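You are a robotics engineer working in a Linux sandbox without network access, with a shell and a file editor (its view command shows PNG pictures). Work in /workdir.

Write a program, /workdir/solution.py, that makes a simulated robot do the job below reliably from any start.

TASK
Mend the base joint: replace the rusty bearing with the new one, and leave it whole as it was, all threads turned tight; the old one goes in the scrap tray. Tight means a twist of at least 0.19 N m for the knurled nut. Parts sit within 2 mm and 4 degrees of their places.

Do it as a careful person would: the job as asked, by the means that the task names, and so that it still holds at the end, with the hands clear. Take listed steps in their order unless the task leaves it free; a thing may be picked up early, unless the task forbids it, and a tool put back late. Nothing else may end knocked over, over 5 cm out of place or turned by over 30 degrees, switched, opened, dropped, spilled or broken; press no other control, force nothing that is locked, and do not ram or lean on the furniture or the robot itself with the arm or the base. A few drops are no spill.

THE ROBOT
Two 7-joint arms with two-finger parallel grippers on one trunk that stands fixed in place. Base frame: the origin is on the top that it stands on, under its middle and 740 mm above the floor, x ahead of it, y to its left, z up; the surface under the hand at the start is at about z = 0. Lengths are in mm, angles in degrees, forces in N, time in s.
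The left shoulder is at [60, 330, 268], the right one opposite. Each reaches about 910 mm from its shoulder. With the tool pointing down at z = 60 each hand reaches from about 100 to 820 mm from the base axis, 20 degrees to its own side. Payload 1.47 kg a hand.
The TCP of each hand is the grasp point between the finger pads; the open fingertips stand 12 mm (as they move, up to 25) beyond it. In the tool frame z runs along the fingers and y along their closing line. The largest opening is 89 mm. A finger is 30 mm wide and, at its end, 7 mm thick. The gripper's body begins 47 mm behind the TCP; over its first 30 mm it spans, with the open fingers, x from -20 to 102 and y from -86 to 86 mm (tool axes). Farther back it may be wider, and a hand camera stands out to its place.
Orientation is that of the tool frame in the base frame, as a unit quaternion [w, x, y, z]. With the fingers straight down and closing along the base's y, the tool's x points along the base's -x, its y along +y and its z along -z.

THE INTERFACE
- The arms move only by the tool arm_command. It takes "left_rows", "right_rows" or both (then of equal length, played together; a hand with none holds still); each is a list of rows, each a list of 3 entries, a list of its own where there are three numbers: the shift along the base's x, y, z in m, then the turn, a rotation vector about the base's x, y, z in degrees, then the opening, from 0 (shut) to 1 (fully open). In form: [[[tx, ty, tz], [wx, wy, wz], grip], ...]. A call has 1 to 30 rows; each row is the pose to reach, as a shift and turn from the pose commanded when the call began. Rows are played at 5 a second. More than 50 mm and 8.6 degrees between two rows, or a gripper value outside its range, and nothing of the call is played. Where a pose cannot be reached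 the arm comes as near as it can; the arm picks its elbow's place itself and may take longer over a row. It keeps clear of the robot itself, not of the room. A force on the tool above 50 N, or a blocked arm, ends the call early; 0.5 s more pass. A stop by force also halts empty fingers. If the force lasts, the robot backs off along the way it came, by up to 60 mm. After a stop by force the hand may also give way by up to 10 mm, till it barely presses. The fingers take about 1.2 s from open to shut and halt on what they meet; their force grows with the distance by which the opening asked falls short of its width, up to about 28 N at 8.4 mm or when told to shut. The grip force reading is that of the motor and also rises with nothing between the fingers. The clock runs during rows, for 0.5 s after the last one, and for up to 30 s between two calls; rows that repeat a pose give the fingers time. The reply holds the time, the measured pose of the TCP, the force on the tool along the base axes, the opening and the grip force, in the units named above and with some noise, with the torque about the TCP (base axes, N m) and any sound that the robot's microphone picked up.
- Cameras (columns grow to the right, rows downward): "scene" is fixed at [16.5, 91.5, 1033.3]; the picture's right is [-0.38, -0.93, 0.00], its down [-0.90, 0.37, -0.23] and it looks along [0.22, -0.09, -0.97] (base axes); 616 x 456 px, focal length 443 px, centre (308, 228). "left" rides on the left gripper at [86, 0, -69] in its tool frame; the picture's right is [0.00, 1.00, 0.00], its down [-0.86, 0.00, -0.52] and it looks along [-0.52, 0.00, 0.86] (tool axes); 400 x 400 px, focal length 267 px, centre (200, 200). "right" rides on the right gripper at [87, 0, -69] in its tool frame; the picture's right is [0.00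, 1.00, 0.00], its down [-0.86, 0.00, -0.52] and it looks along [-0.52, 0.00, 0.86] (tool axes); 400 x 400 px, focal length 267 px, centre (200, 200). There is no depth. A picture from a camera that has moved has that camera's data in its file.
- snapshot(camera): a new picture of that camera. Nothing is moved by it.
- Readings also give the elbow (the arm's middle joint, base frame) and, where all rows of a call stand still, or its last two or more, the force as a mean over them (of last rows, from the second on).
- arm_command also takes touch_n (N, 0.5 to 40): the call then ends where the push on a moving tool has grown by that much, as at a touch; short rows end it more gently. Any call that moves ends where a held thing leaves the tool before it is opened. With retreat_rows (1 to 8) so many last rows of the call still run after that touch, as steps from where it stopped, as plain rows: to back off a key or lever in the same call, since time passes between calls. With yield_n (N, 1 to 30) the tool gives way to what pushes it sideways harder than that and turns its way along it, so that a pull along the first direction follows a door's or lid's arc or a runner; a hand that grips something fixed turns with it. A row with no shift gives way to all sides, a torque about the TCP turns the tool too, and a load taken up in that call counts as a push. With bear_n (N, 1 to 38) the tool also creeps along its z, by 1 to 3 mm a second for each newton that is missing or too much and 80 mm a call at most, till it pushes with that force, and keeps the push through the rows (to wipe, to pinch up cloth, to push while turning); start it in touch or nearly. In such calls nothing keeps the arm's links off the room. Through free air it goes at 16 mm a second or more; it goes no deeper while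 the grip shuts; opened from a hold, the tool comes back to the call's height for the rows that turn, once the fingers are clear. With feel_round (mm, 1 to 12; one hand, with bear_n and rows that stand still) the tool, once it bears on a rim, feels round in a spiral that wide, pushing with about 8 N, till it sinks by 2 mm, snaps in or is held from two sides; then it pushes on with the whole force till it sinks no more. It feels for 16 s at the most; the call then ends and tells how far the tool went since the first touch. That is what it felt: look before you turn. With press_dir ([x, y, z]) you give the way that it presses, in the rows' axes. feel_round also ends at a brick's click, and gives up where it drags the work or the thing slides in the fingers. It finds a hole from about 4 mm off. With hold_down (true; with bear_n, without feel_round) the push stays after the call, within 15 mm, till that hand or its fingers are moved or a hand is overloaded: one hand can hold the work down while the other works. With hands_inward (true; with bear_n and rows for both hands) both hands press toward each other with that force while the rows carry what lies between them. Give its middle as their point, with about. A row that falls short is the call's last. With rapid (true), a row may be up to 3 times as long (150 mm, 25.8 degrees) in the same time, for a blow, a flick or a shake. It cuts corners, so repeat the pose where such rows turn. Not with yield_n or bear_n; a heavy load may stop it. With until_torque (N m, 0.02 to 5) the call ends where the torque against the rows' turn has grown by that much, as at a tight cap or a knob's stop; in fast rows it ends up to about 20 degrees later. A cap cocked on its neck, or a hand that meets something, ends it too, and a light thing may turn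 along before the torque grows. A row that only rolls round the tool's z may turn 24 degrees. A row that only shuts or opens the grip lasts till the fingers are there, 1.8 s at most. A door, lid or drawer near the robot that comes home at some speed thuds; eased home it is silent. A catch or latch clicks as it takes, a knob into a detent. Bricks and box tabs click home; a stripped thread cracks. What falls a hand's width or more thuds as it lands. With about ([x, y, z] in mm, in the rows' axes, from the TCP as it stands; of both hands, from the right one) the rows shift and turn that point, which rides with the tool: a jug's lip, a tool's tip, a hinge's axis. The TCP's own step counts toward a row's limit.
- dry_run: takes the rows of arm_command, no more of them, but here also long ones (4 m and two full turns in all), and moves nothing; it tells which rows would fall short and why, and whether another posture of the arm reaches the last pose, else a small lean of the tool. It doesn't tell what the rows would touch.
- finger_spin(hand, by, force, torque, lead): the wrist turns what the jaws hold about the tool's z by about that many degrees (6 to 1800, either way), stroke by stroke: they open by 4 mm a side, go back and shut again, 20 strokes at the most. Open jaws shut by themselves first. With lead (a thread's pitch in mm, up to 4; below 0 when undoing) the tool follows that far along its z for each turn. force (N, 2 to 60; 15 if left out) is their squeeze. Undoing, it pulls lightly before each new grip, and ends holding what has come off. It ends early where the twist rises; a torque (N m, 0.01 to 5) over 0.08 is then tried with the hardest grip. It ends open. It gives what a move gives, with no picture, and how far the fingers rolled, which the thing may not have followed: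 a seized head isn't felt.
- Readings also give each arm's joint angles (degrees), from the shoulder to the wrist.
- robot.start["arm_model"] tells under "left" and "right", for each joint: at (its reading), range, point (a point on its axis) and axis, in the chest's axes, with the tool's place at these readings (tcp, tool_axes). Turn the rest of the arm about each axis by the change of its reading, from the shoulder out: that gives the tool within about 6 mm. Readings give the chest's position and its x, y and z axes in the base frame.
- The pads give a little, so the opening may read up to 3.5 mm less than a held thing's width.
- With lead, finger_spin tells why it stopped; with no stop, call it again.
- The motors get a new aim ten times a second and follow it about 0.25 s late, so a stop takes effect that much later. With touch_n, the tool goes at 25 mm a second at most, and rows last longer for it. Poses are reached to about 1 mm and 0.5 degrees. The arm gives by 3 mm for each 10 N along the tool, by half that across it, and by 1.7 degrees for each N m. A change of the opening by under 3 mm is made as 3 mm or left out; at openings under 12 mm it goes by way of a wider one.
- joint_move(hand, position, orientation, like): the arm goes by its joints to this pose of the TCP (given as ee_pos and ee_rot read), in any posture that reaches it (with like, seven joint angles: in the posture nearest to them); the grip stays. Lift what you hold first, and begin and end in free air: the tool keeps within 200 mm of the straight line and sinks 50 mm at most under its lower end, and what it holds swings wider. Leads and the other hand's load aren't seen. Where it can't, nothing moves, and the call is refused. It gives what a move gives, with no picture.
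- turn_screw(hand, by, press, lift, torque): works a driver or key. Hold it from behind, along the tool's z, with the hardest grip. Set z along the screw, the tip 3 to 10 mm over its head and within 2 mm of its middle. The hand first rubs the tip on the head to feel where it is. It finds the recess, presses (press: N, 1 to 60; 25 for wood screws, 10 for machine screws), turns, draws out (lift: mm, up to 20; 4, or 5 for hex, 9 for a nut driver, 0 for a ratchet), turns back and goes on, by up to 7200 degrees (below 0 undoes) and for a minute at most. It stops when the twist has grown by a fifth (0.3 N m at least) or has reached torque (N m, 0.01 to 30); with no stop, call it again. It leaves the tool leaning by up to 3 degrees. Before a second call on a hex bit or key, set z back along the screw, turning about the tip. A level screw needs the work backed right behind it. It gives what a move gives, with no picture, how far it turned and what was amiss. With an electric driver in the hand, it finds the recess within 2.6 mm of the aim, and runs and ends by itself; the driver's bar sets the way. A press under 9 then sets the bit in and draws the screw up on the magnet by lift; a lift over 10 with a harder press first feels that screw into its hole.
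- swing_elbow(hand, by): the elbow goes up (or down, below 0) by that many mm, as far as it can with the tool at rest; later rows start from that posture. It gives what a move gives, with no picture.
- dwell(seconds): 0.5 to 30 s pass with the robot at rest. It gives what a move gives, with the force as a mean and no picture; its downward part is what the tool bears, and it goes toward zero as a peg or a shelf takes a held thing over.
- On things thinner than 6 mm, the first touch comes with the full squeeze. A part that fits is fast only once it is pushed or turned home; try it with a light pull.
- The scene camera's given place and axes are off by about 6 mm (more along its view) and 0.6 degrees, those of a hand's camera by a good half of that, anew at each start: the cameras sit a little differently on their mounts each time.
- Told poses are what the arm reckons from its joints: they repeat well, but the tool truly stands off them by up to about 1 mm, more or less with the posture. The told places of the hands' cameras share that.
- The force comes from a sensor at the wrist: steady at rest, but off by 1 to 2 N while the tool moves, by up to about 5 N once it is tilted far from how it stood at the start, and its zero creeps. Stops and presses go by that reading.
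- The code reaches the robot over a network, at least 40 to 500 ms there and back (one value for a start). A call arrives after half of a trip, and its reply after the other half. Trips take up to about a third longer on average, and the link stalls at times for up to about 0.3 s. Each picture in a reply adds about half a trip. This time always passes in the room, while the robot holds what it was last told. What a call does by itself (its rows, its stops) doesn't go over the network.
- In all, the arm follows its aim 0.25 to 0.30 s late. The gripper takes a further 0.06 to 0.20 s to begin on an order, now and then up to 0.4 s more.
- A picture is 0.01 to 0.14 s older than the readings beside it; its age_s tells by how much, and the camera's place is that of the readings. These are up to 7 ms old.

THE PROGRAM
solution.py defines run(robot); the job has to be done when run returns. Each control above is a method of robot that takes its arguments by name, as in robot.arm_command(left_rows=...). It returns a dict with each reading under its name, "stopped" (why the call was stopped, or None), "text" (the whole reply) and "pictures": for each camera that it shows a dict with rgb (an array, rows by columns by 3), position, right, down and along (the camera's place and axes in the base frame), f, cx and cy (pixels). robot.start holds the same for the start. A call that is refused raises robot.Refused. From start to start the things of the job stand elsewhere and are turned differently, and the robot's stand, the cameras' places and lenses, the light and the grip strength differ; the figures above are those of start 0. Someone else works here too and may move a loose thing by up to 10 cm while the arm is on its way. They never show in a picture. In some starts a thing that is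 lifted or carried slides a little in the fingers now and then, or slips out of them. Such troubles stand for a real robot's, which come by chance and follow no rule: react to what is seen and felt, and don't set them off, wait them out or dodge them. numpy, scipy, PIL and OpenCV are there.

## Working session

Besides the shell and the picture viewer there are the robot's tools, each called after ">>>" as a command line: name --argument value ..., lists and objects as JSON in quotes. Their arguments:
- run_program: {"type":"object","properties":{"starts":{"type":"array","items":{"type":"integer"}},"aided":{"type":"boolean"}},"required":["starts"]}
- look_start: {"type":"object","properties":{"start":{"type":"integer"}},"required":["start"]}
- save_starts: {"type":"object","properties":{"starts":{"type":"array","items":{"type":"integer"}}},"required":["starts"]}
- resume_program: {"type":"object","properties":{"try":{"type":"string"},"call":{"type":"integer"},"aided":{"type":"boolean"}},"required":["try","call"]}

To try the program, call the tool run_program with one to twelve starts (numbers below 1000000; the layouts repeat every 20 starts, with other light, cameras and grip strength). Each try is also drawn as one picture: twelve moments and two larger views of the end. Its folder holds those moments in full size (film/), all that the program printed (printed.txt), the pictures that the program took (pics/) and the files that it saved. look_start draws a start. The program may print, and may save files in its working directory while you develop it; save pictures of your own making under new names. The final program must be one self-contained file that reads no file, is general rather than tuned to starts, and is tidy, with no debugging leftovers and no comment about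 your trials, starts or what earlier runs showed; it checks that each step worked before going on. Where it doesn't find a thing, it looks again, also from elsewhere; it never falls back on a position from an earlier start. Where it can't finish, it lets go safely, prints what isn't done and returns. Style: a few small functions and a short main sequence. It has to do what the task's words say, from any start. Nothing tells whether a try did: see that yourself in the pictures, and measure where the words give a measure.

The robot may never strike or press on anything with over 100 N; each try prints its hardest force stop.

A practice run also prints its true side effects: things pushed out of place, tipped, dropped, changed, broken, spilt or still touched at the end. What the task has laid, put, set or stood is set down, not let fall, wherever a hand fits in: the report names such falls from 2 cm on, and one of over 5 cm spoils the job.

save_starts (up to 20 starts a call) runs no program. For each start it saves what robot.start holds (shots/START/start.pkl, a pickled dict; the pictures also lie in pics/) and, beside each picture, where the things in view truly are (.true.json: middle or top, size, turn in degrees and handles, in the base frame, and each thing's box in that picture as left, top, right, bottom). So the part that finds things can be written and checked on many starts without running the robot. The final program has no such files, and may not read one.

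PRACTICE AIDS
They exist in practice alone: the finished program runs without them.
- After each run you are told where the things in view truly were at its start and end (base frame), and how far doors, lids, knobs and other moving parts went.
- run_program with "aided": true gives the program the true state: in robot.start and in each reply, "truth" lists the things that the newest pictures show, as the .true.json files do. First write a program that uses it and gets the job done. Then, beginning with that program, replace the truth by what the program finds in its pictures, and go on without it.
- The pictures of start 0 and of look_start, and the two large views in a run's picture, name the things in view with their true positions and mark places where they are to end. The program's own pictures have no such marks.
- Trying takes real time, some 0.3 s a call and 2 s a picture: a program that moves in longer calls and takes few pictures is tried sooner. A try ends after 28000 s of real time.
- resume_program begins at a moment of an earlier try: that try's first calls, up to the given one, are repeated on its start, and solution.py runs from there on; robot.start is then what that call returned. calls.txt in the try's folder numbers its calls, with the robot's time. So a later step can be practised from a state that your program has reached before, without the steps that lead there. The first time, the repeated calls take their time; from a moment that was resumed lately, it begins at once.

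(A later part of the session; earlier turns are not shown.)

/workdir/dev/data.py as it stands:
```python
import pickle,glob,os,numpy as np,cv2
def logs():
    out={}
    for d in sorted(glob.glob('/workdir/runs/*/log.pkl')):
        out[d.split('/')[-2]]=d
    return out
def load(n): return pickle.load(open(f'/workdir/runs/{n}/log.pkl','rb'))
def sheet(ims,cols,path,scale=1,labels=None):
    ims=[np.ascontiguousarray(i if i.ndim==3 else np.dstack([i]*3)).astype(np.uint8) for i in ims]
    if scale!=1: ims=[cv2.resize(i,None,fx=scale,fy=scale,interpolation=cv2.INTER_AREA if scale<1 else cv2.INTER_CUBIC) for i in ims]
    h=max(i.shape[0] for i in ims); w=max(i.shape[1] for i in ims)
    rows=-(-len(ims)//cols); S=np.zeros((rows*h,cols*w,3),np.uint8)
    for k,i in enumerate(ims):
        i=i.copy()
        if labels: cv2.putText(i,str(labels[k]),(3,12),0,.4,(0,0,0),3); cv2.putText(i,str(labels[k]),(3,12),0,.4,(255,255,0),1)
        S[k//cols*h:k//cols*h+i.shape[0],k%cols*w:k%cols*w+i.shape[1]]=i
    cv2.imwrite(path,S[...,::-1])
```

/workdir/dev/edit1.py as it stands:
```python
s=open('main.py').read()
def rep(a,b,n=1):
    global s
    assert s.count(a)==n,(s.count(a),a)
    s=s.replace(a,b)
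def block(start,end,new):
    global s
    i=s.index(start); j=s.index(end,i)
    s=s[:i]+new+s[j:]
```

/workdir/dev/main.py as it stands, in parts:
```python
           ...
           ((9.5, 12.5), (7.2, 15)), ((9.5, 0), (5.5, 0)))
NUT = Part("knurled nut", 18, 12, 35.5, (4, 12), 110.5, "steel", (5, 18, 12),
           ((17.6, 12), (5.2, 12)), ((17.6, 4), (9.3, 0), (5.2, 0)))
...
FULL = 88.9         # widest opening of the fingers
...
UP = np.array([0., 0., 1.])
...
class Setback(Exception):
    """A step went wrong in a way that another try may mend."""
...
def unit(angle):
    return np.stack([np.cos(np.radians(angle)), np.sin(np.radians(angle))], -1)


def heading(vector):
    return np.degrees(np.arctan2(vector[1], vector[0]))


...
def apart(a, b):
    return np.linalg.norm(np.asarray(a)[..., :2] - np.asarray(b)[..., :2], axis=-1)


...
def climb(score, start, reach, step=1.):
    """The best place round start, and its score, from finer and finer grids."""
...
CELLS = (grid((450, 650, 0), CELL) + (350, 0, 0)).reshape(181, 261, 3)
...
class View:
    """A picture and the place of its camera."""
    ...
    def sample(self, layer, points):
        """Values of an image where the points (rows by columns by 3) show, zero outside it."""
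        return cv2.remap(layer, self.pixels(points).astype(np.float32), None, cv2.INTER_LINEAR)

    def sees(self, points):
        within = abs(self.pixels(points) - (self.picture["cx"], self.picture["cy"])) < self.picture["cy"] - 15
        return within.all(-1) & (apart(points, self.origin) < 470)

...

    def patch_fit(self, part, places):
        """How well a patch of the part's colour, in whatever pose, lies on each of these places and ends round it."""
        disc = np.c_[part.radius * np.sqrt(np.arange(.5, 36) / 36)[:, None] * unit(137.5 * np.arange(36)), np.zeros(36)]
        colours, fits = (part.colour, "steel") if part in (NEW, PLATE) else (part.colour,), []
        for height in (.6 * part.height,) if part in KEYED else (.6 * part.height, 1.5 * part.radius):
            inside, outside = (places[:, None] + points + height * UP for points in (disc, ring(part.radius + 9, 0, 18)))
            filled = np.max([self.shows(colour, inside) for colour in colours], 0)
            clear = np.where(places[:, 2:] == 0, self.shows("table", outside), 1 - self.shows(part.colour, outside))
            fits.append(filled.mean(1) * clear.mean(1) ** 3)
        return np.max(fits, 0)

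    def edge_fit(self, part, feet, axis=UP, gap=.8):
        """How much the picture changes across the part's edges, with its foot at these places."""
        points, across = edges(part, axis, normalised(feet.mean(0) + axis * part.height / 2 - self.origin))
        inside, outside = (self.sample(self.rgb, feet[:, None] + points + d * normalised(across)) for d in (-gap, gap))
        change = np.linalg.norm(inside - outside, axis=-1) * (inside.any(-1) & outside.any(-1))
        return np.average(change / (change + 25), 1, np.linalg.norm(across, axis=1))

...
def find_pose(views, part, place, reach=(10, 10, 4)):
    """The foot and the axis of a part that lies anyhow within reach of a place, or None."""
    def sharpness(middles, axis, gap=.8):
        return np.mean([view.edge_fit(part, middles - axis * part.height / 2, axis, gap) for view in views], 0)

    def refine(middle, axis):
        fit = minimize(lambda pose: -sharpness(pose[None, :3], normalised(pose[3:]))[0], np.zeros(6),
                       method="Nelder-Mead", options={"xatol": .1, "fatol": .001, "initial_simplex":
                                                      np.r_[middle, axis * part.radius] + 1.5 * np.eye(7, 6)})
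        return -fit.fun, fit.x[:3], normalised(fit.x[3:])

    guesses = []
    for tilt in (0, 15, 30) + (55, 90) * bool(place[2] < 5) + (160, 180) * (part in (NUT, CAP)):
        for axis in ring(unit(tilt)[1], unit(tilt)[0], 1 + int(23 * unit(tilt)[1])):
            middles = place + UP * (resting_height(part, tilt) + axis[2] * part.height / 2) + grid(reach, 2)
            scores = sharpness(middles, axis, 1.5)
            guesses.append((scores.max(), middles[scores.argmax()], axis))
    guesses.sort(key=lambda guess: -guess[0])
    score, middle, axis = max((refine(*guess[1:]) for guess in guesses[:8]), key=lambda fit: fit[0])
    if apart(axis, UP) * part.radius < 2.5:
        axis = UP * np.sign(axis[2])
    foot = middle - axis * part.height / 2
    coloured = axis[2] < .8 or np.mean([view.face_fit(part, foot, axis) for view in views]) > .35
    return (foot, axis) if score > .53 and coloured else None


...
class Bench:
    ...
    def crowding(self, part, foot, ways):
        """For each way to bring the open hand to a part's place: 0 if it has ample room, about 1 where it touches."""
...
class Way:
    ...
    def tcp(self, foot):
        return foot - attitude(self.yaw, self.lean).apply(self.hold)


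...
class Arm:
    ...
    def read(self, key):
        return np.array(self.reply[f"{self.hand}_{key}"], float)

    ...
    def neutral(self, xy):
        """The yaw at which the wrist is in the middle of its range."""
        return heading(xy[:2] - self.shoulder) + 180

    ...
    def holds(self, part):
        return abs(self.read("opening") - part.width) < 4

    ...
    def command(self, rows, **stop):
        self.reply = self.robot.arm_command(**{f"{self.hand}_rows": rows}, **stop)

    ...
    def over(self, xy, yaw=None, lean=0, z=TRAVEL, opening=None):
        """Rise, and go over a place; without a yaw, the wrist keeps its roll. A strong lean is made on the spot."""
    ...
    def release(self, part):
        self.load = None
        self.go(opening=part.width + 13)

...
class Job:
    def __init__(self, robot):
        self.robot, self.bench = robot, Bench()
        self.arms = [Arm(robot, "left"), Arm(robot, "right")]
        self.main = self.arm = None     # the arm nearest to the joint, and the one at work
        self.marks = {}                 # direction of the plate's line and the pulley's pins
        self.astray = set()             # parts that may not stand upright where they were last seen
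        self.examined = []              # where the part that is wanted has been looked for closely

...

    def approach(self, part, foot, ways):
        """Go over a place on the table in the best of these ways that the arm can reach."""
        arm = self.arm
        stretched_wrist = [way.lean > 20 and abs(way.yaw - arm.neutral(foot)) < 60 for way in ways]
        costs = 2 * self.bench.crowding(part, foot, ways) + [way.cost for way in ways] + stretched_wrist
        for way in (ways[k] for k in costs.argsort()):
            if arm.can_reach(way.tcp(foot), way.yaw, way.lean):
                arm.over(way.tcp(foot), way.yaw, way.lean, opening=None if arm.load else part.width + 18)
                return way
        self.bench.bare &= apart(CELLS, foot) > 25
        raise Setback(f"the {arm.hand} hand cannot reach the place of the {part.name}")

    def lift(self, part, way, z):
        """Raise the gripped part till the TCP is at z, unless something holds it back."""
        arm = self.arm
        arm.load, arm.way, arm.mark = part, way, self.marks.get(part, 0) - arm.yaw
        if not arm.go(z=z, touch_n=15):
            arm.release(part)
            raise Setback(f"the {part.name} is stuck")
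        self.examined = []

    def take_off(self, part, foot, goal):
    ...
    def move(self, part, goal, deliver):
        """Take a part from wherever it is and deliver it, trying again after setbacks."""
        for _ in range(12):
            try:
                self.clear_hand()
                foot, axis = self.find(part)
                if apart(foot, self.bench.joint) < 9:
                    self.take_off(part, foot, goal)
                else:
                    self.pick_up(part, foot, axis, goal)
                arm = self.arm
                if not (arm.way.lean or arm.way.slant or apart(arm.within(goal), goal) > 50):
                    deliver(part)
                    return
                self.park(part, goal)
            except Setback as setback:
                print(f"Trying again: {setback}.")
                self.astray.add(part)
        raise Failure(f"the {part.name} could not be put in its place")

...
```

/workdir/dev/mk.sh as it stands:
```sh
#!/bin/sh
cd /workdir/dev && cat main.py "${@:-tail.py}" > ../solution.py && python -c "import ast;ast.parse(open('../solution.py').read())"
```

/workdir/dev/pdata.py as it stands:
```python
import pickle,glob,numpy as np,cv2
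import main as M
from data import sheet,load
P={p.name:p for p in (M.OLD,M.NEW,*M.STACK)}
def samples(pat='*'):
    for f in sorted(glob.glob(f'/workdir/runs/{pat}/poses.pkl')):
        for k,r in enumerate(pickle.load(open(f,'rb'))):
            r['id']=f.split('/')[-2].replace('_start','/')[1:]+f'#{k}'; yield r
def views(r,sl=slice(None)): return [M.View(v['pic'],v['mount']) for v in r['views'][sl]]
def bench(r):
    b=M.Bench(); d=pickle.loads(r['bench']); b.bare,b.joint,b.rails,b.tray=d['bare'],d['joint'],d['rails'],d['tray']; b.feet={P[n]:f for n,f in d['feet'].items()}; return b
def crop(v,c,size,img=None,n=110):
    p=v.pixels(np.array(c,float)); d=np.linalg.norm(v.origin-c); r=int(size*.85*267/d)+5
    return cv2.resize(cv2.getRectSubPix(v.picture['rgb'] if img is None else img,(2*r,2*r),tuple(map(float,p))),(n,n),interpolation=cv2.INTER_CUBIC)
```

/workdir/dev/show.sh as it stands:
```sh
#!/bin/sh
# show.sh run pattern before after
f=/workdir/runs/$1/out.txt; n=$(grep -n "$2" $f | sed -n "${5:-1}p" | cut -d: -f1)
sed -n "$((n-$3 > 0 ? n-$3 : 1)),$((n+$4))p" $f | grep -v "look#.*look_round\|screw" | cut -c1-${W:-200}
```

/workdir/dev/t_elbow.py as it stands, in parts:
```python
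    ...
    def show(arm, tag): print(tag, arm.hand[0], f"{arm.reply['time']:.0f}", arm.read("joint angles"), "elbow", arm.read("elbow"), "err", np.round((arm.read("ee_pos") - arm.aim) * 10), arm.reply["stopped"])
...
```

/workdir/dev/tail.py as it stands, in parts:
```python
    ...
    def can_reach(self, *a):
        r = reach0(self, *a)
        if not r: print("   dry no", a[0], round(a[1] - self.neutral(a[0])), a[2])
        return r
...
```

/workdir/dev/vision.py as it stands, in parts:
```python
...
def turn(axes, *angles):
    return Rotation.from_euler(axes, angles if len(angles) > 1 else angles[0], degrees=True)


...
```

View /tmp/a.png

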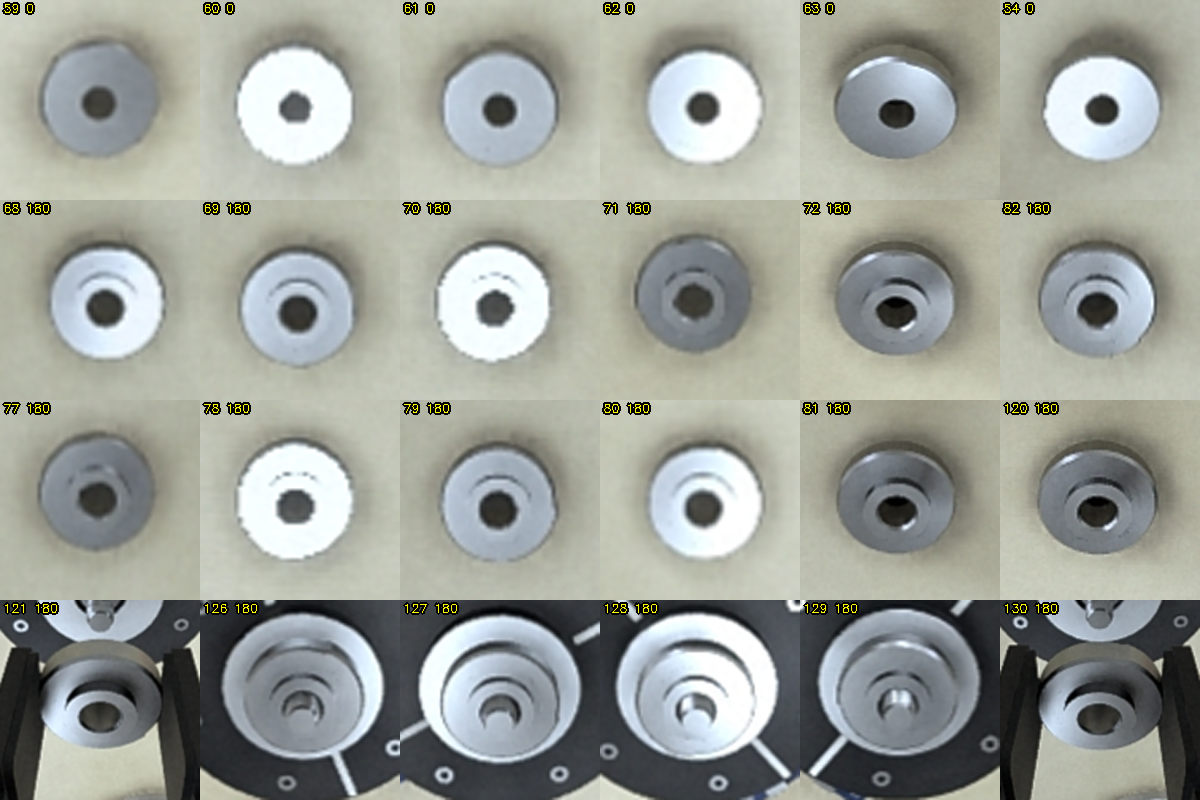

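```bash
cd /workdir/dev; cat > /tmp/e.py <<'EOF'
exec(open('edit1.py').read())
rep('''    def patch_fit(''','''    def boss_fit(self, middle):
        """How deep a dark crescent crosses the face of a nut that lies flat; only its underside has a boss."""
        rays = np.arange(6, 15.1, .25)[:, None] * unit(heading(self.origin - middle) + np.arange(-40, 41, 8))[:, None]
        grey = self.sample(self.rgb, middle + np.dstack([rays, np.full(rays.shape[:2], 4)])).mean(-1) + 1
        banks = np.minimum(np.maximum.accumulate(grey, 1), np.maximum.accumulate(grey[:, ::-1], 1)[:, ::-1])
        return np.median((1 - grey / banks).max(1))

    def patch_fit(''')
open('main.py','w').write(s)
EOF
python /tmp/e.py; python - <<'EOF'
from pdata import *
from data import logs
out={0:[],180:[]}
for n in logs():
    if n<'018': continue
    L=load(n)
    for i,l in enumerate(L):
        if not l['truth'] or 'nut' not in l['tag']: continue
        t=[t for t in l['truth'] if t['name']=='knurled nut']
        if not t or t[0]['tilt'] not in (0,180): continue
        v=M.View(l['pic'],l['mount']); c=np.array(t[0]['centre'],float)
        if not v.sees(c) or np.linalg.norm(v.origin-c)>330: continue
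        c2,sh=M.climb(lambda f:v.edge_fit(M.NUT,f),c-[0,0,6+2*(t[0]['tilt']>0)],(3,3,0))
        out[t[0]['tilt']].append((round(v.boss_fit(c2+[0,0,6]),2),l['tag'][:6],int(c[2]),n[1:3]+n[9:],i))
for k,o in out.items():
    o.sort(); print(k,len(o),np.round([x[0] for x in o],2).tolist()[::3]); print(*( (float(x[0]),*x[1:]) for x in (o[-14:] if k==0 else o[:14])))
EOF
```

```text
0 91 [0.0, 0.0, 0.0, 0.0, 0.0, 0.0, 0.0, 0.0, 0.0, 0.0, 0.009999999776482582, 0.009999999776482582, 0.009999999776482582, 0.009999999776482582, 0.009999999776482582, 0.009999999776482582, 0.009999999776482582, 0.009999999776482582, 0.009999999776482582, 0.009999999776482582, 0.009999999776482582, 0.009999999776482582, 0.009999999776482582, 0.009999999776482582, 0.009999999776482582, 0.009999999776482582, 0.019999999552965164, 0.019999999552965164, 0.029999999329447746, 0.029999999329447746, 0.05999999865889549]
(0.019999999552965164, 'check_', 117, '2510', 45) (0.019999999552965164, 'check_', 117, '2514', 46) (0.019999999552965164, 'find/p', 6, '181', 49) (0.019999999552965164, 'fit/_r', 166, '231', 45) (0.019999999552965164, 'look_r', 6, '258', 59) (0.019999999552965164, 'take_o', 117, '184', 18) (0.029999999329447746, 'fit:kn', 166, '2510', 44) (0.029999999329447746, 'look_r', 6, '258', 61) (0.029999999329447746, 'look_r', 117, '231', 48) (0.029999999329447746, 'look_r', 117, '231', 52) (0.029999999329447746, 'set_do', 6, '182', 19) (0.029999999329447746, 'set_do', 6, '235', 25) (0.03999999910593033, 'check_', 117, '234', 47) (0.05999999865889549, 'pick_u', 6, '235', 51)
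180 103 [0.05999999865889549, 0.09000000357627869, 0.10000000149011612, 0.11999999731779099, 0.11999999731779099, 0.11999999731779099, 0.1599999964237213, 0.25999999046325684, 0.27000001072883606, 0.28999999165534973, 0.30000001192092896, 0.33000001311302185, 0.3700000047683716, 0.38999998569488525, 0.4000000059604645, 0.4300000071525574, 0.4300000071525574, 0.4399999976158142, 0.44999998807907104, 0.4699999988079071, 0.49000000953674316, 0.5299999713897705, 0.5699999928474426, 0.5799999833106995, 0.6000000238418579, 0.6200000047683716, 0.6299999952316284, 0.6399999856948853, 0.6499999761581421, 0.6600000262260437, 0.6700000166893005, 0.6800000071525574, 0.699999988079071, 0.7099999785423279, 0.75]
(0.05999999865889549, 'pick_u', 6, '181', 69) (0.07000000029802322, 'fit:kn', 161, '181', 66) (0.07999999821186066, 'fit:kn', 166, '181', 62) (0.09000000357627869, 'fit:kn', 165, '258', 190) (0.10000000149011612, 'fit:kn', 166, '181', 72) (0.10000000149011612, 'fit:kn', 166, '181', 76) (0.10000000149011612, 'fit:kn', 166, '258', 184) (0.10000000149011612, 'fit:kn', 167, '258', 166) (0.10999999940395355, 'fit:kn', 166, '258', 157) (0.11999999731779099, 'fit:kn', 164, '258', 193) (0.11999999731779099, 'fit:kn', 166, '258', 130) (0.11999999731779099, 'fit:kn', 166, '258', 139) (0.11999999731779099, 'fit:kn', 166, '258', 187) (0.11999999731779099, 'fit:kn', 167, '258', 148)
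```

```bash
cd /workdir/dev; cat > /tmp/e.py <<'EOF'
exec(open('edit1.py').read())
rep('''    if apart(axis, UP) * part.radius < 2.5:
        axis = UP * np.sign(axis[2])
''','''    if abs(axis[2]) > .8:
        if part is NUT:
            axis = axis * np.sign(axis[2]) * (-1 if np.mean([view.boss_fit(middle) for view in views]) > .1 else 1)
        flat, flat_score = climb(lambda middles: sharpness(middles, UP * np.sign(axis[2])), middle, (4, 4, 4))
        print("      flat", round(flat_score, 3), round(score, 3), np.round(axis, 2))
        if flat_score > score - .03 or apart(axis, UP) * part.radius < 2.5:
            middle, axis = flat, UP * np.sign(axis[2])
''')
open('main.py','w').write(s)
EOF
python /tmp/e.py; cat > t_sets.py <<'EOF'
from pdata import *
from main import *
from data import logs
import time,sys,io,contextlib
from multiprocessing import Pool
np.set_printoptions(precision=2,suppress=True)
def sets(lo='023'):
    for r in samples():
        c=np.array(r['truth']['centre'],float)
        yield dict(id=r['id'],part=r['part'],truth=r['truth'],views=r['views'][4:],z=0 if c[2]<30 else c[2]-7)
    for n in logs():
        if n<lo: continue
        L=load(n); i=0
        while i<len(L):
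            if L[i]['tag'].startswith(('look_round/inspect','look_round/examine')) and i+3<len(L):
                name=L[i]['tag'].split(':')[1]; t=[t for l in L[i:i+4] for t in l['truth'] or [] if t['name']==name]
                if t and apart(t[0]['centre'],L[i]['pos'])<130: yield dict(id=f"{n[1:3]}/{n[9:]}#{i}",part=name,truth=t[0],views=L[i:i+4],z=0 if t[0]['centre'][2]<30 else t[0]['centre'][2]-7)
                i+=4
            else: i+=1
def one(r):
    part=P[r['part']]; t=r['truth']; c=np.array(t['centre'],float)
    V=[v for v in views(r) if v.sees(c)]
    b=io.StringIO()
    with contextlib.redirect_stdout(b): p=find_pose(V,part,np.r_[c[:2]+(2,-2),r['z']])
    s=f"{r['id']:9s} {part.name[:6]} {t['tilt']:3d} z{c[2]:.0f} "
    if p is None: return s+"NONE "+b.getvalue().strip()
    tilt=np.degrees(np.arccos(p[1][2]))
    return s+f"-> {tilt:.0f} {'BAD' if abs(tilt-t['tilt'])>7 else ''} err {np.round(p[0]+p[1]*part.height/2-c,1)} "+b.getvalue().strip()
if __name__=='__main__':
    S=[r for r in sets() if eval(sys.argv[1],globals(),dict(r=r,tilt=r['truth']['tilt'],part=r['part']))]
    with Pool(2) as p:
        for l in p.imap(one,S): print(l,flush=True)
EOF
timeout 570 python t_sets.py "(5<tilt<40 or tilt>140 or 'nut' in part) and not r['id'].startswith('23/14')"
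```

```text
21/15#1   dust c 180 z8 -> 180  err [ 0.8 -0.  -0.7] flat 0.705 0.705 [ 0.   -0.01 -1.  ]
21/15#3   dust c 180 z8 -> 180  err [ 0.6 -0.4 -0.5] flat 0.727 0.727 [ 0.01 -0.   -1.  ]
21/15#7   knurle  90 z18 -> 88  err [0.6 0.2 1. ] 
21/3#1    dust c 180 z8 -> 180  err [ 1.   0.7 -0.5] flat 0.739 0.74 [ 0.02 -0.   -1.  ]
21/3#4    dust c 180 z8 -> 180  err [ 0.9  0.2 -0.4] flat 0.731 0.732 [ 0.02 -0.   -1.  ]
21/3#5    turnta  11 z17 -> 10  err [ 0.6 -0.1  0.2] flat 0.678 0.852 [-0.18  0.01  0.98]
21/3#7    toothe  13 z21 -> 13  err [ 1.   0.3 -2.5] flat 0.582 0.724 [-0.22  0.01  0.97]
21/3#11   brass   24 z10 -> 23  err [ 0.3  1.  -0. ] flat 0.648 0.747 [-0.39  0.    0.92]
21/3#16   new be  14 z12 -> 14  err [0.5 0.1 0.2] flat 0.711 0.814 [-0.23 -0.01  0.97]
21/5#1    dust c 180 z8 -> 180  err [0.9 2.5 0.6] flat 0.705 0.707 [ 0.03  0.   -1.  ]
21/5#6    knurle  90 z18 -> 89  err [0.4 2.5 1.8] 
21/5#7    toothe  13 z21 -> 13  err [ 0.8  2.7 -2.4] flat 0.589 0.717 [-0.22 -0.    0.97]
21/5#10   brass   15 z8 -> 17  err [-0.9  2.   0.7] flat 0.642 0.692 [ 0.3  -0.05  0.95]
21/5#12   brass   23 z10 -> 22  err [0.7 2.4 0.3] flat 0.648 0.734 [-0.38 -0.01  0.93]
21/5#16   rusty   14 z12 -> 13  err [ 0.2  2.2 -0. ] flat 0.578 0.68 [-0.23  0.01  0.97]
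21/5#20   new be  14 z13 -> 14  err [ 0.3  2.6 -0.1] flat 0.703 0.81 [-0.23  0.02  0.97]
21/5#21   new be  11 z11 -> 12  err [-1.1  1.8  1. ] flat 0.663 0.726 [0.22 0.01 0.98]
23/1#51   knurle   0 z117 -> 0  err [0.3 0.2 0.5] flat 0.675 0.679 [-0.03 -0.02  1.  ]
23/1#81   knurle   0 z117 -> 0  err [-0.5  0.1  0.9] flat 0.656 0.661 [ 0.01 -0.02  1.  ]
25/8#45   knurle  82 z18 -> 86  err [-0.1  2.   1.8] 
25/8#49   knurle  82 z18 -> 82  err [-0.6  1.2 -1.3] 
25/8#59   knurle   0 z6 -> 0  err [-1.2  0.9  1.7] flat 0.765 0.784 [0.15 0.07 0.99]
25/8#68   knurle 180 z6 -> 180  err [-1.4  1.3  1.2] flat 0.659 0.745 [ 0.01 -0.06 -1.  ]
25/8#77   knurle 180 z6 -> 180  err [-0.7  1.3 -0.3] flat 0.657 0.745 [-0.05  0.09 -0.99]
25/8#90   rusty  180 z7 -> 0 BAD err [0.  1.3 0.1] flat 0.656 0.657 [0.   0.01 1.  ]
25/8#126  knurle 180 z116 -> 180  err [-0.9  0.7 -0.1] flat 0.606 0.702 [-0.08 -0.04 -1.  ]
25/8#135  knurle 180 z116 -> 180  err [-1.1  0.9 -0.5] flat 0.592 0.709 [-0.08 -0.03 -1.  ]
25/8#144  knurle 180 z116 -> 180  err [-0.7  0.3 -0.1] flat 0.601 0.696 [-0.07 -0.03 -1.  ]
25/8#153  knurle 180 z116 -> 180  err [-1.2  0.9 -0. ] flat 0.596 0.685 [-0.09  0.09 -0.99]
25/8#162  knurle 180 z116 -> 180  err [-0.5  1.8 -0.5] flat 0.594 0.7 [-0.1 -0.  -1. ]
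25/8#171  knurle 180 z116 -> 180  err [-0.7  0.9 -0.6] flat 0.6 0.698 [-0.04 -0.06 -1.  ]
25/8#180  knurle 180 z116 -> 180  err [-0.8  0.7 -0.4] flat 0.608 0.703 [-0.07 -0.09 -0.99]
```

```bash
cd /workdir/dev; cat > /tmp/e.py <<'EOF'
exec(open('edit1.py').read())
rep('''            axis = axis * np.sign(axis[2]) * (-1 if np.mean([view.boss_fit(middle) for view in views]) > .1 else 1)
''','''            side = -1 if np.mean([view.boss_fit(middle) for view in views]) > .1 else 1
            score, middle, axis = refine(middle, axis * np.sign(axis[2]) * side)
''')
rep('''        print("      flat", round(flat_score, 3), round(score, 3), np.round(axis, 2))
''','')
rep("if apart(foot, self.bench.joint) < 9:\n                    self.take_off","if apart(foot, self.bench.joint) < 9 and axis[2] > 0:\n                    self.take_off")
open('main.py','w').write(s)
EOF
python /tmp/e.py; W=230 ./show.sh 025_start8 "Trying.*blocked" 10 42 | grep -v "^approach\|^find\|^search\|^clear\|^inspect"| sed 's/d \[[^]]*\] //; s/T -\?0.0[0-9] //' 
```

```text
move ['new bearing', array([345.8, 121.2]), 'fit'] t=632.3
   found (array([407.7,  22. ,   1.8]), array([0., 0., 1.]))
   swung right untangle/rest/switch [ 276.1 -408.7] time: 636.5 left_ee_pos: [138.8, 546.1, 600.1] left_ee_rot:  [ 37.  -21.9  29.7 153.5  14.6  46.7 -26. ] -> [-19.1 -20.   -0.5  68.4  -0.2 131.5   0.4] [ 276.  -409.   599.7] Non
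   way 60 45 0 0 [-16.    0.   24.6]
   go 648 l pick_up 6 -> True pos [402.8  19.8  85.3] yaw 61 lean 45 F [ 0.2 -0.8 -0.1] open 64.8  
   look#97 pick_up:new bearing at [402.8  19.8  85.3] [408.0, 21.0, 7.0] yaw 37.0 tilt 0
   go 652 l pick_up 5 -> the left arm did not get there (stopped in row 2 (left hand): the arm was blocked (arm near the robot's body); the commanded pose is now the measured one) pos [400.8  19.3  46.8] yaw 61 lean 
Trying again: the left arm did not get there (stopped in row 2 (left hand): the arm was blocked (arm near the robot's body); the commanded pose is now the measured one).
   swung left untangle/untangle/clear_hantime: 656.8 left_ee_pos: [318.7, 94.2, 379.9] left_ee_rot: [ [-48.2 -56.2 112.4 141.   20.5  15.   74.6] -> [ 41.6 -23.8   0.6 115.1   0.2  88.7  -0.3] [318.7  94.2 379.9] N
   pose new bearing near [446.  84.   0.] 4 views -> (array([445.9,  85.6,   0.7]), [0.0, 0.0, 1.0]) true [447.0, 84.0, 7.0] yaw 39.0 tilt 0 10s
   found (array([445.9,  85.6,   0.7]), array([0., 0., 1.]))
   way 30 20 0 0 [-12.5   0.   25.6]
   go 693 l pick_up 6 -> True pos [448.   85.7  83.7] yaw 30 lean 20 F [-0.1 -0.1  0. ] open 64.8  
   look#106 pick_up:new bearing at [448.   85.7  83.7] [447.0, 84.0, 7.0] yaw 39.0 tilt 0
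   go 696 l pick_up 5 -> True pos [449.   84.8  29.6] yaw 30 lean 20 F [ 0.  -0.1  0. ] open 64.8  
   go 699 l grip/pick_up  -> True pos [449.   84.9  29.5] yaw 30 lean 20 F [-0.1 -0.1  0. ] open 46.8  
   go 700 l lift/pick_up 15 -> True pos [448.2  85.2  48.9] yaw 30 lean 20 F [ 0.1 -0.2 -1.4] open 46.8  
set_down ['new bearing', array([325, -90,   0])] t=700.3
   way 15 20 0 0 [-12.5  -0.   25.6]
   go 708 l set_down/park 3 -> False pos [327.7 -92.6  29.3] yaw 15 lean 20 F [-0.2 -0.6 -0.1] open 46.8  
   look#107 set_down/park:new bearing at [324.8 -90.2 129.7] [326.0, -92.0, 7.0] yaw -2.0 tilt 0
   found (array([325.8, -90.4,   0. ]), array([0., 0., 1.]))
   way 0 0 0 0 [ 0.   0.  24.6]
   go 719 l pick_up 6 -> True pos [325.6 -90.2  79.5] yaw 0 lean 0 F [ 0.  -0.1 -0.2] open 65.1  
   look#108 pick_up:new bearing at [325.6 -90.2  79.5] [326.0, -92.0, 7.0] yaw -2.0 tilt 0
   go 722 l pick_up 5 -> True pos [325.3 -91.5  24.9] yaw 0 lean 0 F [-0.2 -0.1 -0.1] open 65.1  
   go 724 l grip/pick_up  -> True pos [325.4 -91.4  24.8] yaw 0 lean 0 F [-0.1 -0.1  0.1] open 45.9  
   go 726 l lift/pick_up 15 -> True pos [325.4 -90.9  45. ] yaw 0 lean 0 F [ 0.  -0.3 -1.3] open 45.9  
   look#109 fit:new bearing at [345.7 120.9 185.1] [346.0, 120.0, 167.0] yaw 11.0 tilt 0
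   go 734 l thread_on/fit 7 -> True pos [346.2 121.   84.9] yaw -9 lean 0 F [ 0.3 -0.2 -1.1] open 45.9  
   look#110 check_seat/fit:new bearing at [346.  120.8 184.9] [346.0, 120.0, 59.0] yaw 11.0 tilt 0
move ['brass spacer', array([345.8, 121.2]), 'fit'] t=737.3
```

```bash
cd /workdir/dev; cat > /tmp/e.py <<'EOF'
exec(open('edit1.py').read())
rep('''        self.examined = []              # where''','''        self.tried = []                 # place, yaw and lean of the approaches that have not led to a grip or a release
        self.examined = []              # where''')
block('''    def approach(''','''    def lift(''','''    def approach(self, part, foot, ways):
        """Go over a place on the table in the best of these ways that the arm can reach."""
        def cost(way):
            stretched = way.lean > 20 and abs(way.yaw - arm.neutral(foot)) < 60
            failures = sum(apart(place, foot) < 20 and lean == way.lean and abs(yaw - way.yaw) < 25
                           for place, yaw, lean in self.tried)
            return way.cost + stretched + failures

        arm = self.arm
        costs = 2 * self.bench.crowding(part, foot, ways) + [cost(way) for way in ways]
        for way in (ways[k] for k in costs.argsort()):
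            if arm.can_reach(way.tcp(foot), way.yaw, way.lean):
                self.tried.append((foot, way.yaw, way.lean))
                arm.over(way.tcp(foot), way.yaw, way.lean, opening=None if arm.load else part.width + 18)
                return way
        self.bench.bare &= apart(CELLS, foot) > 25
        raise Setback(f"the {arm.hand} hand cannot reach the place of the {part.name}")

''')
rep('''            raise Setback(f"the {part.name} is stuck")
        self.examined = []
''','''            raise Setback(f"the {part.name} is stuck")
        self.tried, self.examined = [], []
''')
rep('''        arm.release(part)
        arm.over(place, arm.yaw, z=130)
''','''        arm.release(part)
        self.tried = []
        arm.over(place, arm.yaw, z=130)
''')
open('main.py','w').write(s)
EOF
python /tmp/e.py; cat > inject.py <<'EOF'

_budget = {"knurled nut": 3}; _rng = None
def INJECT(arm, who, name, a, k):
    global _rng
    if _rng is None: _rng = np.random.default_rng(int(abs(arm.robot.start["pictures"]["scene"]["rgb"].sum())))
    if arm.load and arm.holds(arm.load) and _budget.get(name, 1) > 0 and arm.aim[2] > 100 and _rng.random() < (.3 if "nut" in name else .07):
        _budget[name] = _budget.get(name, 1) - 1
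        shift = np.r_[_rng.uniform(-.03, .03, 2), 0] * (arm.aim[2] > 170); turn = np.r_[_rng.uniform(-6, 6, 2), 0] * (arm.aim[2] > 170)
        w = arm.load.width / FULL
        print("INJECT", name, who, arm.aim, shift * 1000)
        arm.command([[shift.tolist(), turn.tolist(), 0], [shift.tolist(), turn.tolist(), min(1, w + .15)]])
        arm.command([[(-shift).tolist(), (-turn).tolist(), min(1, w + .15)], [(-shift).tolist(), (-turn).tolist(), 0]])
        raise Setback("injected drop of " + name)
EOF
./mk.sh inject.py tail.py
```

```text
(no output)
```

>>> run_program --starts '[2,8,11,12,13,15,16,17,18,19]' --aided true

```text
start 2: the program ran to its end; ended at 981 s after 569 calls; force stops 0; side effects: none; picture: runs/026_start2/film.png
truly, at the start (base frame, mm): new bearing middle [552.0, 243.0, 7.0], turned -97.0 degrees; toothed pulley middle [347.0, 191.0, 88.0], turned -135.0 degrees; turntable plate middle [347.0, 191.0, 103.0], turned -135.0 degrees; knurled nut middle [347.0, 191.0, 117.0], turned -135.0 degrees; dust cap middle [347.0, 191.0, 132.0], turned -135.0 degrees; joint scrap top [190.0, 51.0, 4.0], turned -156.0 degrees; base joint leaflet middle [522.0, -38.0, 133.0], turned -139.0 degrees; scrap tray middle [190.0, 51.0, 11.0], turned -156.0 degrees
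truly, at the end (base frame, mm): turntable plate middle [346.0, 190.0, 103.0], turned -136.0 degrees; knurled nut middle [347.0, 191.0, 117.0], turned 42.0 degrees; dust cap middle [347.0, 191.0, 132.0], turned -180.0 degrees; rusty bearing middle [190.0, 53.0, 11.0], turned -155.0 degrees; joint scrap top [190.0, 51.0, 4.0], turned -156.0 degrees
he
Trying again: injected drop of knurled nut.
Trying again: the left arm did not get there (stopped in row 1 (left hand): the held thing left the tool; the
Trying again: the left arm did not get there (stopped in row 2 (left hand): the held thing left the tool; the
Trying again: the left arm did not get there (stopped in row 1 (left hand): the held thing left the tool; the
Trying again: injected drop of turntable plate.
Trying again: injected drop of knurled nut.
Trying again: the left arm did not get there (stopped in row 1 (left hand): the held thing left the tool; the
The joint is mended.

start 8: the program ran to its end; ended at 984 s after 665 calls; force stops 0; side effects: none; picture: runs/026_start8/film.png
truly, at the start (base frame, mm): new bearing middle [408.0, 21.0, 7.0], turned 37.0 degrees; toothed pulley middle [347.0, 120.0, 88.0], turned -135.0 degrees; turntable plate middle [347.0, 120.0, 103.0], turned -135.0 degrees; knurled nut middle [347.0, 120.0, 117.0], turned -135.0 degrees; dust cap middle [347.0, 120.0, 132.0], turned -135.0 degrees; rusty bearing middle [347.0, 120.0, 59.0], turned -135.0 degrees; joint scrap top [194.0, -28.0, 4.0], turned -160.0 degrees; base joint leaflet middle [604.0, -1.0, 133.0], turned -139.0 degrees; scrap tray middle [194.0, -28.0, 11.0], turned -160.0 degrees
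truly, at the end (base frame, mm): new bearing middle [347.0, 120.0, 59.0], turned 80.0 degrees; brass spacer middle [347.0, 120.0, 71.0], turned -120.0 degrees; toothed pulley middle [238.0, 123.0, 16.0], turned -48.0 degrees; turntable plate middle [345.0, -66.0, 8.0], turned -129.0 degrees; knurled nut middle [501.0, 99.0, 6.0], turned 4.0 degrees; dust cap middle [335.0, 274.0, 8.0], turned -131.0 degrees; rusty bearing middle [194.0, -27.0, 11.0], turned -160.0 degrees; joint scrap top [194.0, -29.0, 4.0], turned -160.0 degrees
Trying again: injected drop of knurled nut.
Trying again: the left arm did not get there (stopped in row 1 (left hand): the held thing left the tool; the
Trying again: injected drop of knurled nut.
Trying again: the fingers missed the knurled nut.
Trying again: injected drop of toothed pulley.
The joint is not mended: the toothed pulley is nowhere to be seen.

start 11: the program ran to its end; ended at 1395 s after 830 calls; force stops 0; side effects: none; picture: runs/026_start11/film.png
truly, at the start (base frame, mm): new bearing middle [350.0, 187.0, 7.0], turned 57.0 degrees; turntable plate middle [260.0, 30.0, 103.0], turned -90.0 degrees; knurled nut middle [260.0, 30.0, 117.0], turned -90.0 degrees; dust cap middle [260.0, 30.0, 132.0], turned -90.0 degrees; joint scrap top [220.0, -196.0, 4.0], turned -97.0 degrees; base joint leaflet middle [537.0, -94.0, 133.0], turned -82.0 degrees; scrap tray middle [220.0, -196.0, 11.0], turned -97.0 degrees
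truly, at the end (base frame, mm): new bearing middle [350.0, 187.0, 7.0], turned 57.0 degrees; toothed pulley middle [260.0, 31.0, 88.0], turned -89.0 degrees; turntable plate middle [182.0, -94.0, 14.0], turned 47.0 degrees; knurled nut middle [316.0, 271.0, 6.0], turned 137.0 degrees; dust cap middle [335.0, -131.0, 8.0], turned -112.0 degrees; joint scrap top [220.0, -196.0, 4.0], turned -97.0 degrees
Trying again: injected drop of dust cap.
Trying again: the dust cap does not stand upright where it was set down.
Trying again: the dust cap does not stand upright where it was set down.
Trying again: the dust cap does not stand upright where it was set down.
Trying again: the dust cap does not stand upright where it was set down.
Trying again: the fingers missed the dust cap.
Trying again: injected drop of turntable plate.
The joint is not mended: row 1 steps farther than a row can; nothing moved.

start 12: the program ran to its end; ended at 970 s after 651 calls; force stops 0; side effects: none; picture: runs/026_start12/film.png
truly, at the start (base frame, mm): new bearing middle [234.0, 76.0, 7.0], turned 20.0 degrees; toothed pulley middle [360.0, 130.0, 88.0], turned -90.0 degrees; turntable plate middle [360.0, 130.0, 103.0], turned -90.0 degrees; knurled nut middle [360.0, 130.0, 117.0], turned -90.0 degrees; dust cap middle [360.0, 130.0, 132.0], turned -90.0 degrees; joint scrap top [338.0, -141.0, 4.0], turned -64.0 degrees; scrap tray middle [338.0, -141.0, 11.0], turned -64.0 degrees
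truly, at the end (base frame, mm): new bearing middle [360.0, 130.0, 59.0], turned 64.0 degrees; brass spacer middle [360.0, 130.0, 71.0], turned -104.0 degrees; toothed pulley middle [291.0, 30.0, 16.0], turned -9.0 degrees; turntable plate middle [239.0, -22.0, 8.0], turned -93.0 degrees; knurled nut middle [421.0, -41.0, 6.0], turned 135.0 degrees; dust cap middle [360.0, 295.0, 8.0], turned -97.0 degrees; rusty bearing middle [337.0, -138.0, 11.0], turned -89.0 degrees; joint scrap top [338.0, -142.0, 4.0], turned -64.0 degrees
Trying again: injected drop of knurled nut.
Trying again: the left arm did not get there (stopped (left hand): the held thing left the tool; the commanded
Trying again: injected drop of knurled nut.
Trying again: the left arm did not get there (stopped in row 2 (left hand): the held thing left the tool; the
Trying again: injected drop of new bearing.
Trying again: the fingers missed the brass spacer.
Trying again: injected drop of toothed pulley.
The joint is not mended: the toothed pulley is nowhere to be seen.

start 13: the program ran to its end; ended at 1822 s after 1032 calls; force stops 6, the hardest at 60 N; side effects: joint rusty was dropped, not set down; picture: runs/026_start13/film.png
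truly, at the start (base frame, mm): new bearing middle [595.0, 348.0, 7.0], turned 86.0 degrees; toothed pulley middle [347.0, 191.0, 88.0], turned -135.0 degrees; turntable plate middle [347.0, 191.0, 103.0], turned -135.0 degrees; knurled nut middle [347.0, 191.0, 117.0], turned -135.0 degrees; dust cap middle [347.0, 191.0, 132.0], turned -135.0 degrees; joint scrap top [194.0, 69.0, 4.0], turned -141.0 degrees; base joint leaflet middle [588.0, 76.0, 133.0], turned -131.0 degrees; scrap tray middle [194.0, 69.0, 11.0], turned -141.0 degrees
truly, at the end (base frame, mm): new bearing middle [595.0, 348.0, 7.0], turned 86.0 degrees; brass spacer middle [470.0, 145.0, 5.0], turned 16.0 degrees; toothed pulley middle [406.0, 385.0, 12.0], turned -142.0 degrees; turntable plate middle [325.0, 0.0, 8.0], turned -140.0 degrees; knurled nut middle [466.0, 315.0, 6.0], turned -162.0 degrees; dust cap middle [336.0, 345.0, 8.0], turned -12.0 degrees; rusty bearing middle [171.0, 69.0, 11.0], turned 110.0 degrees; joint scrap top [195.0, 69.0, 4.0], turned -144.0 degrees
id not get there (stopped (right hand): the force on the tool passed its limit at
Trying again: the right arm did not get there (stopped (right hand): the force on the tool passed its limit at
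Trying again: the right arm did not get there (stopped (right hand): the force on the tool passed its limit at
Trying again: the right arm did not get there (stopped (right hand): the force on the tool passed its limit at
Trying again: the right arm did not get there (stopped (right hand): the force on the tool passed its limit at
The joint is not mended: the rusty bearing could not be put in its place.

start 15: the program ran to its end; ended at 872 s after 486 calls; force stops 0; side effects: none; picture: runs/026_start15/film.png
truly, at the start (base frame, mm): new bearing middle [545.0, 346.0, 7.0], turned -128.0 degrees; turntable plate middle [382.0, 155.0, 103.0], turned -135.0 degrees; knurled nut middle [382.0, 155.0, 117.0], turned -135.0 degrees; dust cap middle [382.0, 155.0, 132.0], turned -135.0 degrees; joint scrap top [261.0, -23.0, 4.0], turned -160.0 degrees; base joint leaflet middle [491.0, -104.0, 133.0], turned -133.0 degrees; scrap tray middle [261.0, -23.0, 11.0], turned -160.0 degrees
truly, at the end (base frame, mm): turntable plate middle [382.0, 156.0, 103.0], turned -135.0 degrees; knurled nut middle [382.0, 155.0, 117.0], turned -158.0 degrees; dust cap middle [382.0, 155.0, 132.0], turned -164.0 degrees; rusty bearing middle [260.0, -21.0, 11.0], turned -150.0 degrees; joint scrap top [261.0, -23.0, 4.0], turned -160.0 degrees
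Trying again: injected drop of knurled nut.
Trying again: injected drop of knurled nut.
Trying again: injected drop of knurled nut.
Trying again: the left arm did not get there (stopped in row 1 (left hand): the held thing left the tool; the
Trying again: injected drop of turntable plate.
Trying again: the dust cap has been moved.
Trying again: injected drop of dust cap.
The joint is mended.

start 16: the program ran to its end; ended at 766 s after 406 calls; force stops 0; side effects: none; picture: runs/026_start16/film.png
truly, at the start (base frame, mm): new bearing middle [153.0, 235.0, 7.0], turned -2.0 degrees; turntable plate middle [260.0, 30.0, 103.0], turned -90.0 degrees; knurled nut middle [260.0, 30.0, 117.0], turned -90.0 degrees; dust cap middle [260.0, 30.0, 132.0], turned -90.0 degrees; joint scrap top [239.0, -234.0, 4.0], turned -102.0 degrees; base joint leaflet middle [538.0, 19.0, 133.0], turned -96.0 degrees; scrap tray middle [239.0, -234.0, 11.0], turned -102.0 degrees
truly, at the end (base frame, mm): new bearing middle [153.0, 235.0, 7.0], turned -2.0 degrees; brass spacer middle [260.0, 30.0, 71.0], turned -90.0 degrees; toothed pulley middle [118.0, 170.0, 12.0], turned 154.0 degrees; turntable plate middle [314.0, 275.0, 8.0], turned -88.0 degrees; knurled nut middle [361.0, 191.0, 6.0], turned 141.0 degrees; dust cap middle [279.0, 191.0, 8.0], turned -93.0 degrees; rusty bearing middle [260.0, 30.0, 59.0], turned -90.0 degrees; joint scrap top [239.0, -234.0, 4.0], turned -102.0 degrees
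Trying again: injected drop of dust cap.
Trying again: injected drop of toothed pulley.
The joint is not mended: the toothed pulley is nowhere to be seen.

start 17: the program ran to its end; ended at 1007 s after 546 calls; force stops 0; side effects: none; picture: runs/026_start17/film.png
truly, at the start (base frame, mm): new bearing middle [380.0, 383.0, 7.0], turned -30.0 degrees; toothed pulley middle [347.0, 191.0, 88.0], turned -135.0 degrees; turntable plate middle [347.0, 191.0, 103.0], turned -135.0 degrees; knurled nut middle [347.0, 191.0, 117.0], turned -135.0 degrees; dust cap middle [347.0, 191.0, 132.0], turned -135.0 degrees; joint scrap top [178.0, 8.0, 4.0], turned -149.0 degrees; base joint leaflet middle [583.0, 77.0, 133.0], turned -143.0 degrees; scrap tray middle [178.0, 8.0, 11.0], turned -149.0 degrees
truly, at the end (base frame, mm): turntable plate middle [347.0, 191.0, 103.0], turned -135.0 degrees; knurled nut middle [347.0, 191.0, 117.0], turned -87.0 degrees; dust cap middle [347.0, 191.0, 132.0], turned -179.0 degrees; rusty bearing middle [179.0, 9.0, 11.0], turned -160.0 degrees; joint scrap top [178.0, 7.0, 4.0], turned -149.0 degrees
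Trying again: injected drop of new bearing.
Trying again: injected drop of turntable plate.
Trying again: injected drop of knurled nut.
Trying again: injected drop of knurled nut.
The joint is mended.

start 18: the program ran to its end; ended at 1708 s after 1052 calls; force stops 3, the hardest at 78 N; side effects: none; picture: runs/026_start18/film.png
truly, at the start (base frame, mm): toothed pulley middle [210.0, 80.0, 88.0], turned -90.0 degrees; turntable plate middle [210.0, 80.0, 103.0], turned -90.0 degrees; knurled nut middle [210.0, 80.0, 117.0], turned -90.0 degrees; dust cap middle [210.0, 80.0, 132.0], turned -90.0 degrees; rusty bearing middle [210.0, 80.0, 59.0], turned -90.0 degrees; joint scrap top [270.0, -214.0, 4.0], turned -81.0 degrees; base joint leaflet middle [456.0, 144.0, 133.0], turned -80.0 degrees; scrap tray middle [270.0, -214.0, 11.0], turned -81.0 degrees
truly, at the end (base frame, mm): 
again: injected drop of knurled nut.
Trying again: the fingers missed the knurled nut.
Trying again: the fingers missed the knurled nut.
Trying again: the left arm did not get there (stopped in row 9 (left hand): the force on the tool passed its l
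Trying again: something is in the way to the knurled nut.
Trying again: the left arm did not get there (stopped in row 5 (left hand): the force on the tool passed its l
Trying again: the left arm did not get there (stopped (left hand): the force on the tool passed its limit at 5
The joint is not mended: the knurled nut could not be put in its place.

start 19: the program ran to its end; ended at 1141 s after 789 calls; force stops 10, the hardest at 56 N; side effects: none; picture: runs/026_start19/film.png
truly, at the start (base frame, mm): new bearing middle [391.0, 315.0, 7.0], turned 123.0 degrees; toothed pulley middle [382.0, 155.0, 88.0], turned -135.0 degrees; turntable plate middle [382.0, 155.0, 103.0], turned -135.0 degrees; knurled nut middle [382.0, 155.0, 117.0], turned -135.0 degrees; dust cap middle [382.0, 155.0, 132.0], turned -135.0 degrees; rusty bearing middle [382.0, 155.0, 59.0], turned -135.0 degrees; base joint leaflet middle [595.0, 65.0, 133.0], turned -136.0 degrees; scrap tray middle [202.0, -47.0, 11.0], turned -173.0 degrees
truly, at the end (base frame, mm): new bearing middle [382.0, 155.0, 59.0], turned 77.0 degrees; brass spacer middle [382.0, 156.0, 71.0], turned -118.0 degrees; toothed pulley middle [486.0, 231.0, 20.0], turned 19.0 degrees; turntable plate middle [365.0, -35.0, 8.0], turned -140.0 degrees; knurled nut middle [510.0, 278.0, 6.0], turned -95.0 degrees; dust cap middle [546.0, 155.0, 8.0], turned -140.0 degrees; rusty bearing middle [202.0, -45.0, 11.0], turned -159.0 degrees; joint scrap top [202.0, -48.0, 4.0], turned -173.0 degrees
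id not get there (stopped (right hand): the force on the tool passed its limit at
Trying again: the right arm did not get there (stopped in row 4 (right hand): the force on the tool passed its
Trying again: the right arm did not get there (stopped in row 3 (right hand): the force on the tool passed its
Trying again: the right arm did not get there (stopped in row 4 (right hand): the arm was blocked (forearm on
The joint is not mended: the toothed pulley could not be put in its place.
Trying again: the right arm did not get there (stopped (right hand): the force on the tool passed its limit at
```

```bash
cd /workdir/dev; cat > show.sh <<'EOF'
#!/bin/sh
# show.sh run pattern before after [nth]
f=/workdir/runs/$1/out.txt; n=$(grep -n "$2" $f | sed -n "${5:-1}p" | cut -d: -f1)
sed -n "$((n-$3 > 0 ? n-$3 : 1)),$((n+$4))p" $f | grep -v "look#.*look_round\|screw\|^approach\|^find\|^search\|^clear\|^inspect\|grip/pick\|release/\|^   found" | sed 's/d \[[^]]*\] //; s/T -\?0.0[0-9] //; s/the commanded pose is now the measured one//; s/(the readings are from after the stop)//; s/time: .*left_ee_rot//; s/array//g; s/the \(left\|right\) arm did not get there//' | cut -c1-${W:-190}
EOF
for s in 8 12 16; do ./show.sh 026_start$s "INJECT toothed" 0 45 | grep -v swung | head -9; done; ./show.sh 026_start11 "row 1 steps" 14 3
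```

```text
INJECT toothed pulley thread_on/fit [345.4 121.1 170.5] [-22.7  -4.    0. ]
Trying again: injected drop of toothed pulley.
   pose toothed pulley near [345.4 121.1  92.5] 4 views -> None true [238.0, 123.0, 16.0] yaw -48.0 tilt 157 5s
   pose toothed pulley near [345.4 121.1  92.5] 4 views -> None true [238.0, 123.0, 16.0] yaw -48.0 tilt 157 6s
   pose toothed pulley near [231.2 127.5   0. ] 4 views -> None true [238.0, 123.0, 16.0] yaw -48.0 tilt 157 11s
   pose toothed pulley near [345.4 121.1  92.5] 4 views -> None true [238.0, 123.0, 16.0] yaw -48.0 tilt 157 4s
   pose toothed pulley near [225.  152.5   0. ] 4 views -> None true [238.0, 123.0, 16.0] yaw -48.0 tilt 157 14s
INJECT toothed pulley thread_on/fit [360.6 130.6 184.9] [-15.4 -19.8   0. ]
Trying again: injected drop of toothed pulley.
   pose toothed pulley near [360.8 130.7  92.5] 4 views -> None true [291.0, 30.0, 16.0] yaw -9.0 tilt 167 4s
   pose toothed pulley near [360.8 130.7  92.5] 4 views -> None true [291.0, 30.0, 16.0] yaw -9.0 tilt 167 6s
   pose toothed pulley near [300.  30.  10.] 4 views -> None true [291.0, 30.0, 16.0] yaw -9.0 tilt 167 9s
   pose toothed pulley near [360.8 130.7  92.5] 4 views -> None true [291.0, 30.0, 16.0] yaw -9.0 tilt 167 6s
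   pose toothed pulley near [300.  30.  10.] 4 views -> None true [291.0, 30.0, 16.0] yaw -9.0 tilt 167 7s
INJECT toothed pulley over/approach/set_down [261.6  29.8 185. ] [-18.   11.3   0. ]
Trying again: injected drop of toothed pulley.
   pose toothed pulley near [261.6  29.8  92.5] 4 views -> None true [118.0, 170.0, 12.0] yaw 154.0 tilt 180 5s
   pose toothed pulley near [261.6  29.8  92.5] 4 views -> None true [118.0, 170.0, 12.0] yaw 154.0 tilt 180 4s
   go 425 l look_round/inspect/examine  -> True pos [149.8 105.3 220.2] yaw 120 lean 0 F [0.4 0.1 0.5] open 88.8 ODD [-11.  -87.9  46.6 150.6  49.6 107.7  63.1] 
   pose toothed pulley near [116.7 171.7   0. ] 4 views -> None true [118.0, 170.0, 12.0] yaw 154.0 tilt 180 13s
   go 441 l over/look_round/search  -> True pos [149.6 105.5 300.5] yaw 120 lean 0 F [0.3 0.2 0.1] open 88.8 ODD [-15.  -79.9  37.6 138.3  40.7 112.7  62.9] 
   pose toothed pulley near [261.6  29.8  92.5] 4 views -> None true [118.0, 170.0, 12.0] yaw 154.0 tilt 180 4s
   go 471 l over/look_round/inspect  -> True pos [150.1 105.2 299.7] yaw 120 lean 0 F [0.2 0.  0.3] open 88.8 ODD [-11.4 -77.2  37.6 138.9  39.4 109.8  65.7] 
   pose turntable plate near [545.   68.8   0. ] 4 views -> None true [182.0, -94.0, 14.0] yaw 47.0 tilt 163 10s
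   pose turntable plate near [508.5  91.2   0. ] 4 views -> None true [182.0, -94.0, 14.0] yaw 47.0 tilt 163 9s
The joint is not mended: row 1 steps farther than a row can; nothing moved.
   swung left untangle/rest/withdraw [138.7 546.1] : [  -1.    33.2   36.9   74.7  -19.1   74.8 -109.2] -> [-70.5 -20.1   0.2  68.4   0.1 131.5  -0.2] [138.  545.9 600.4] None
```

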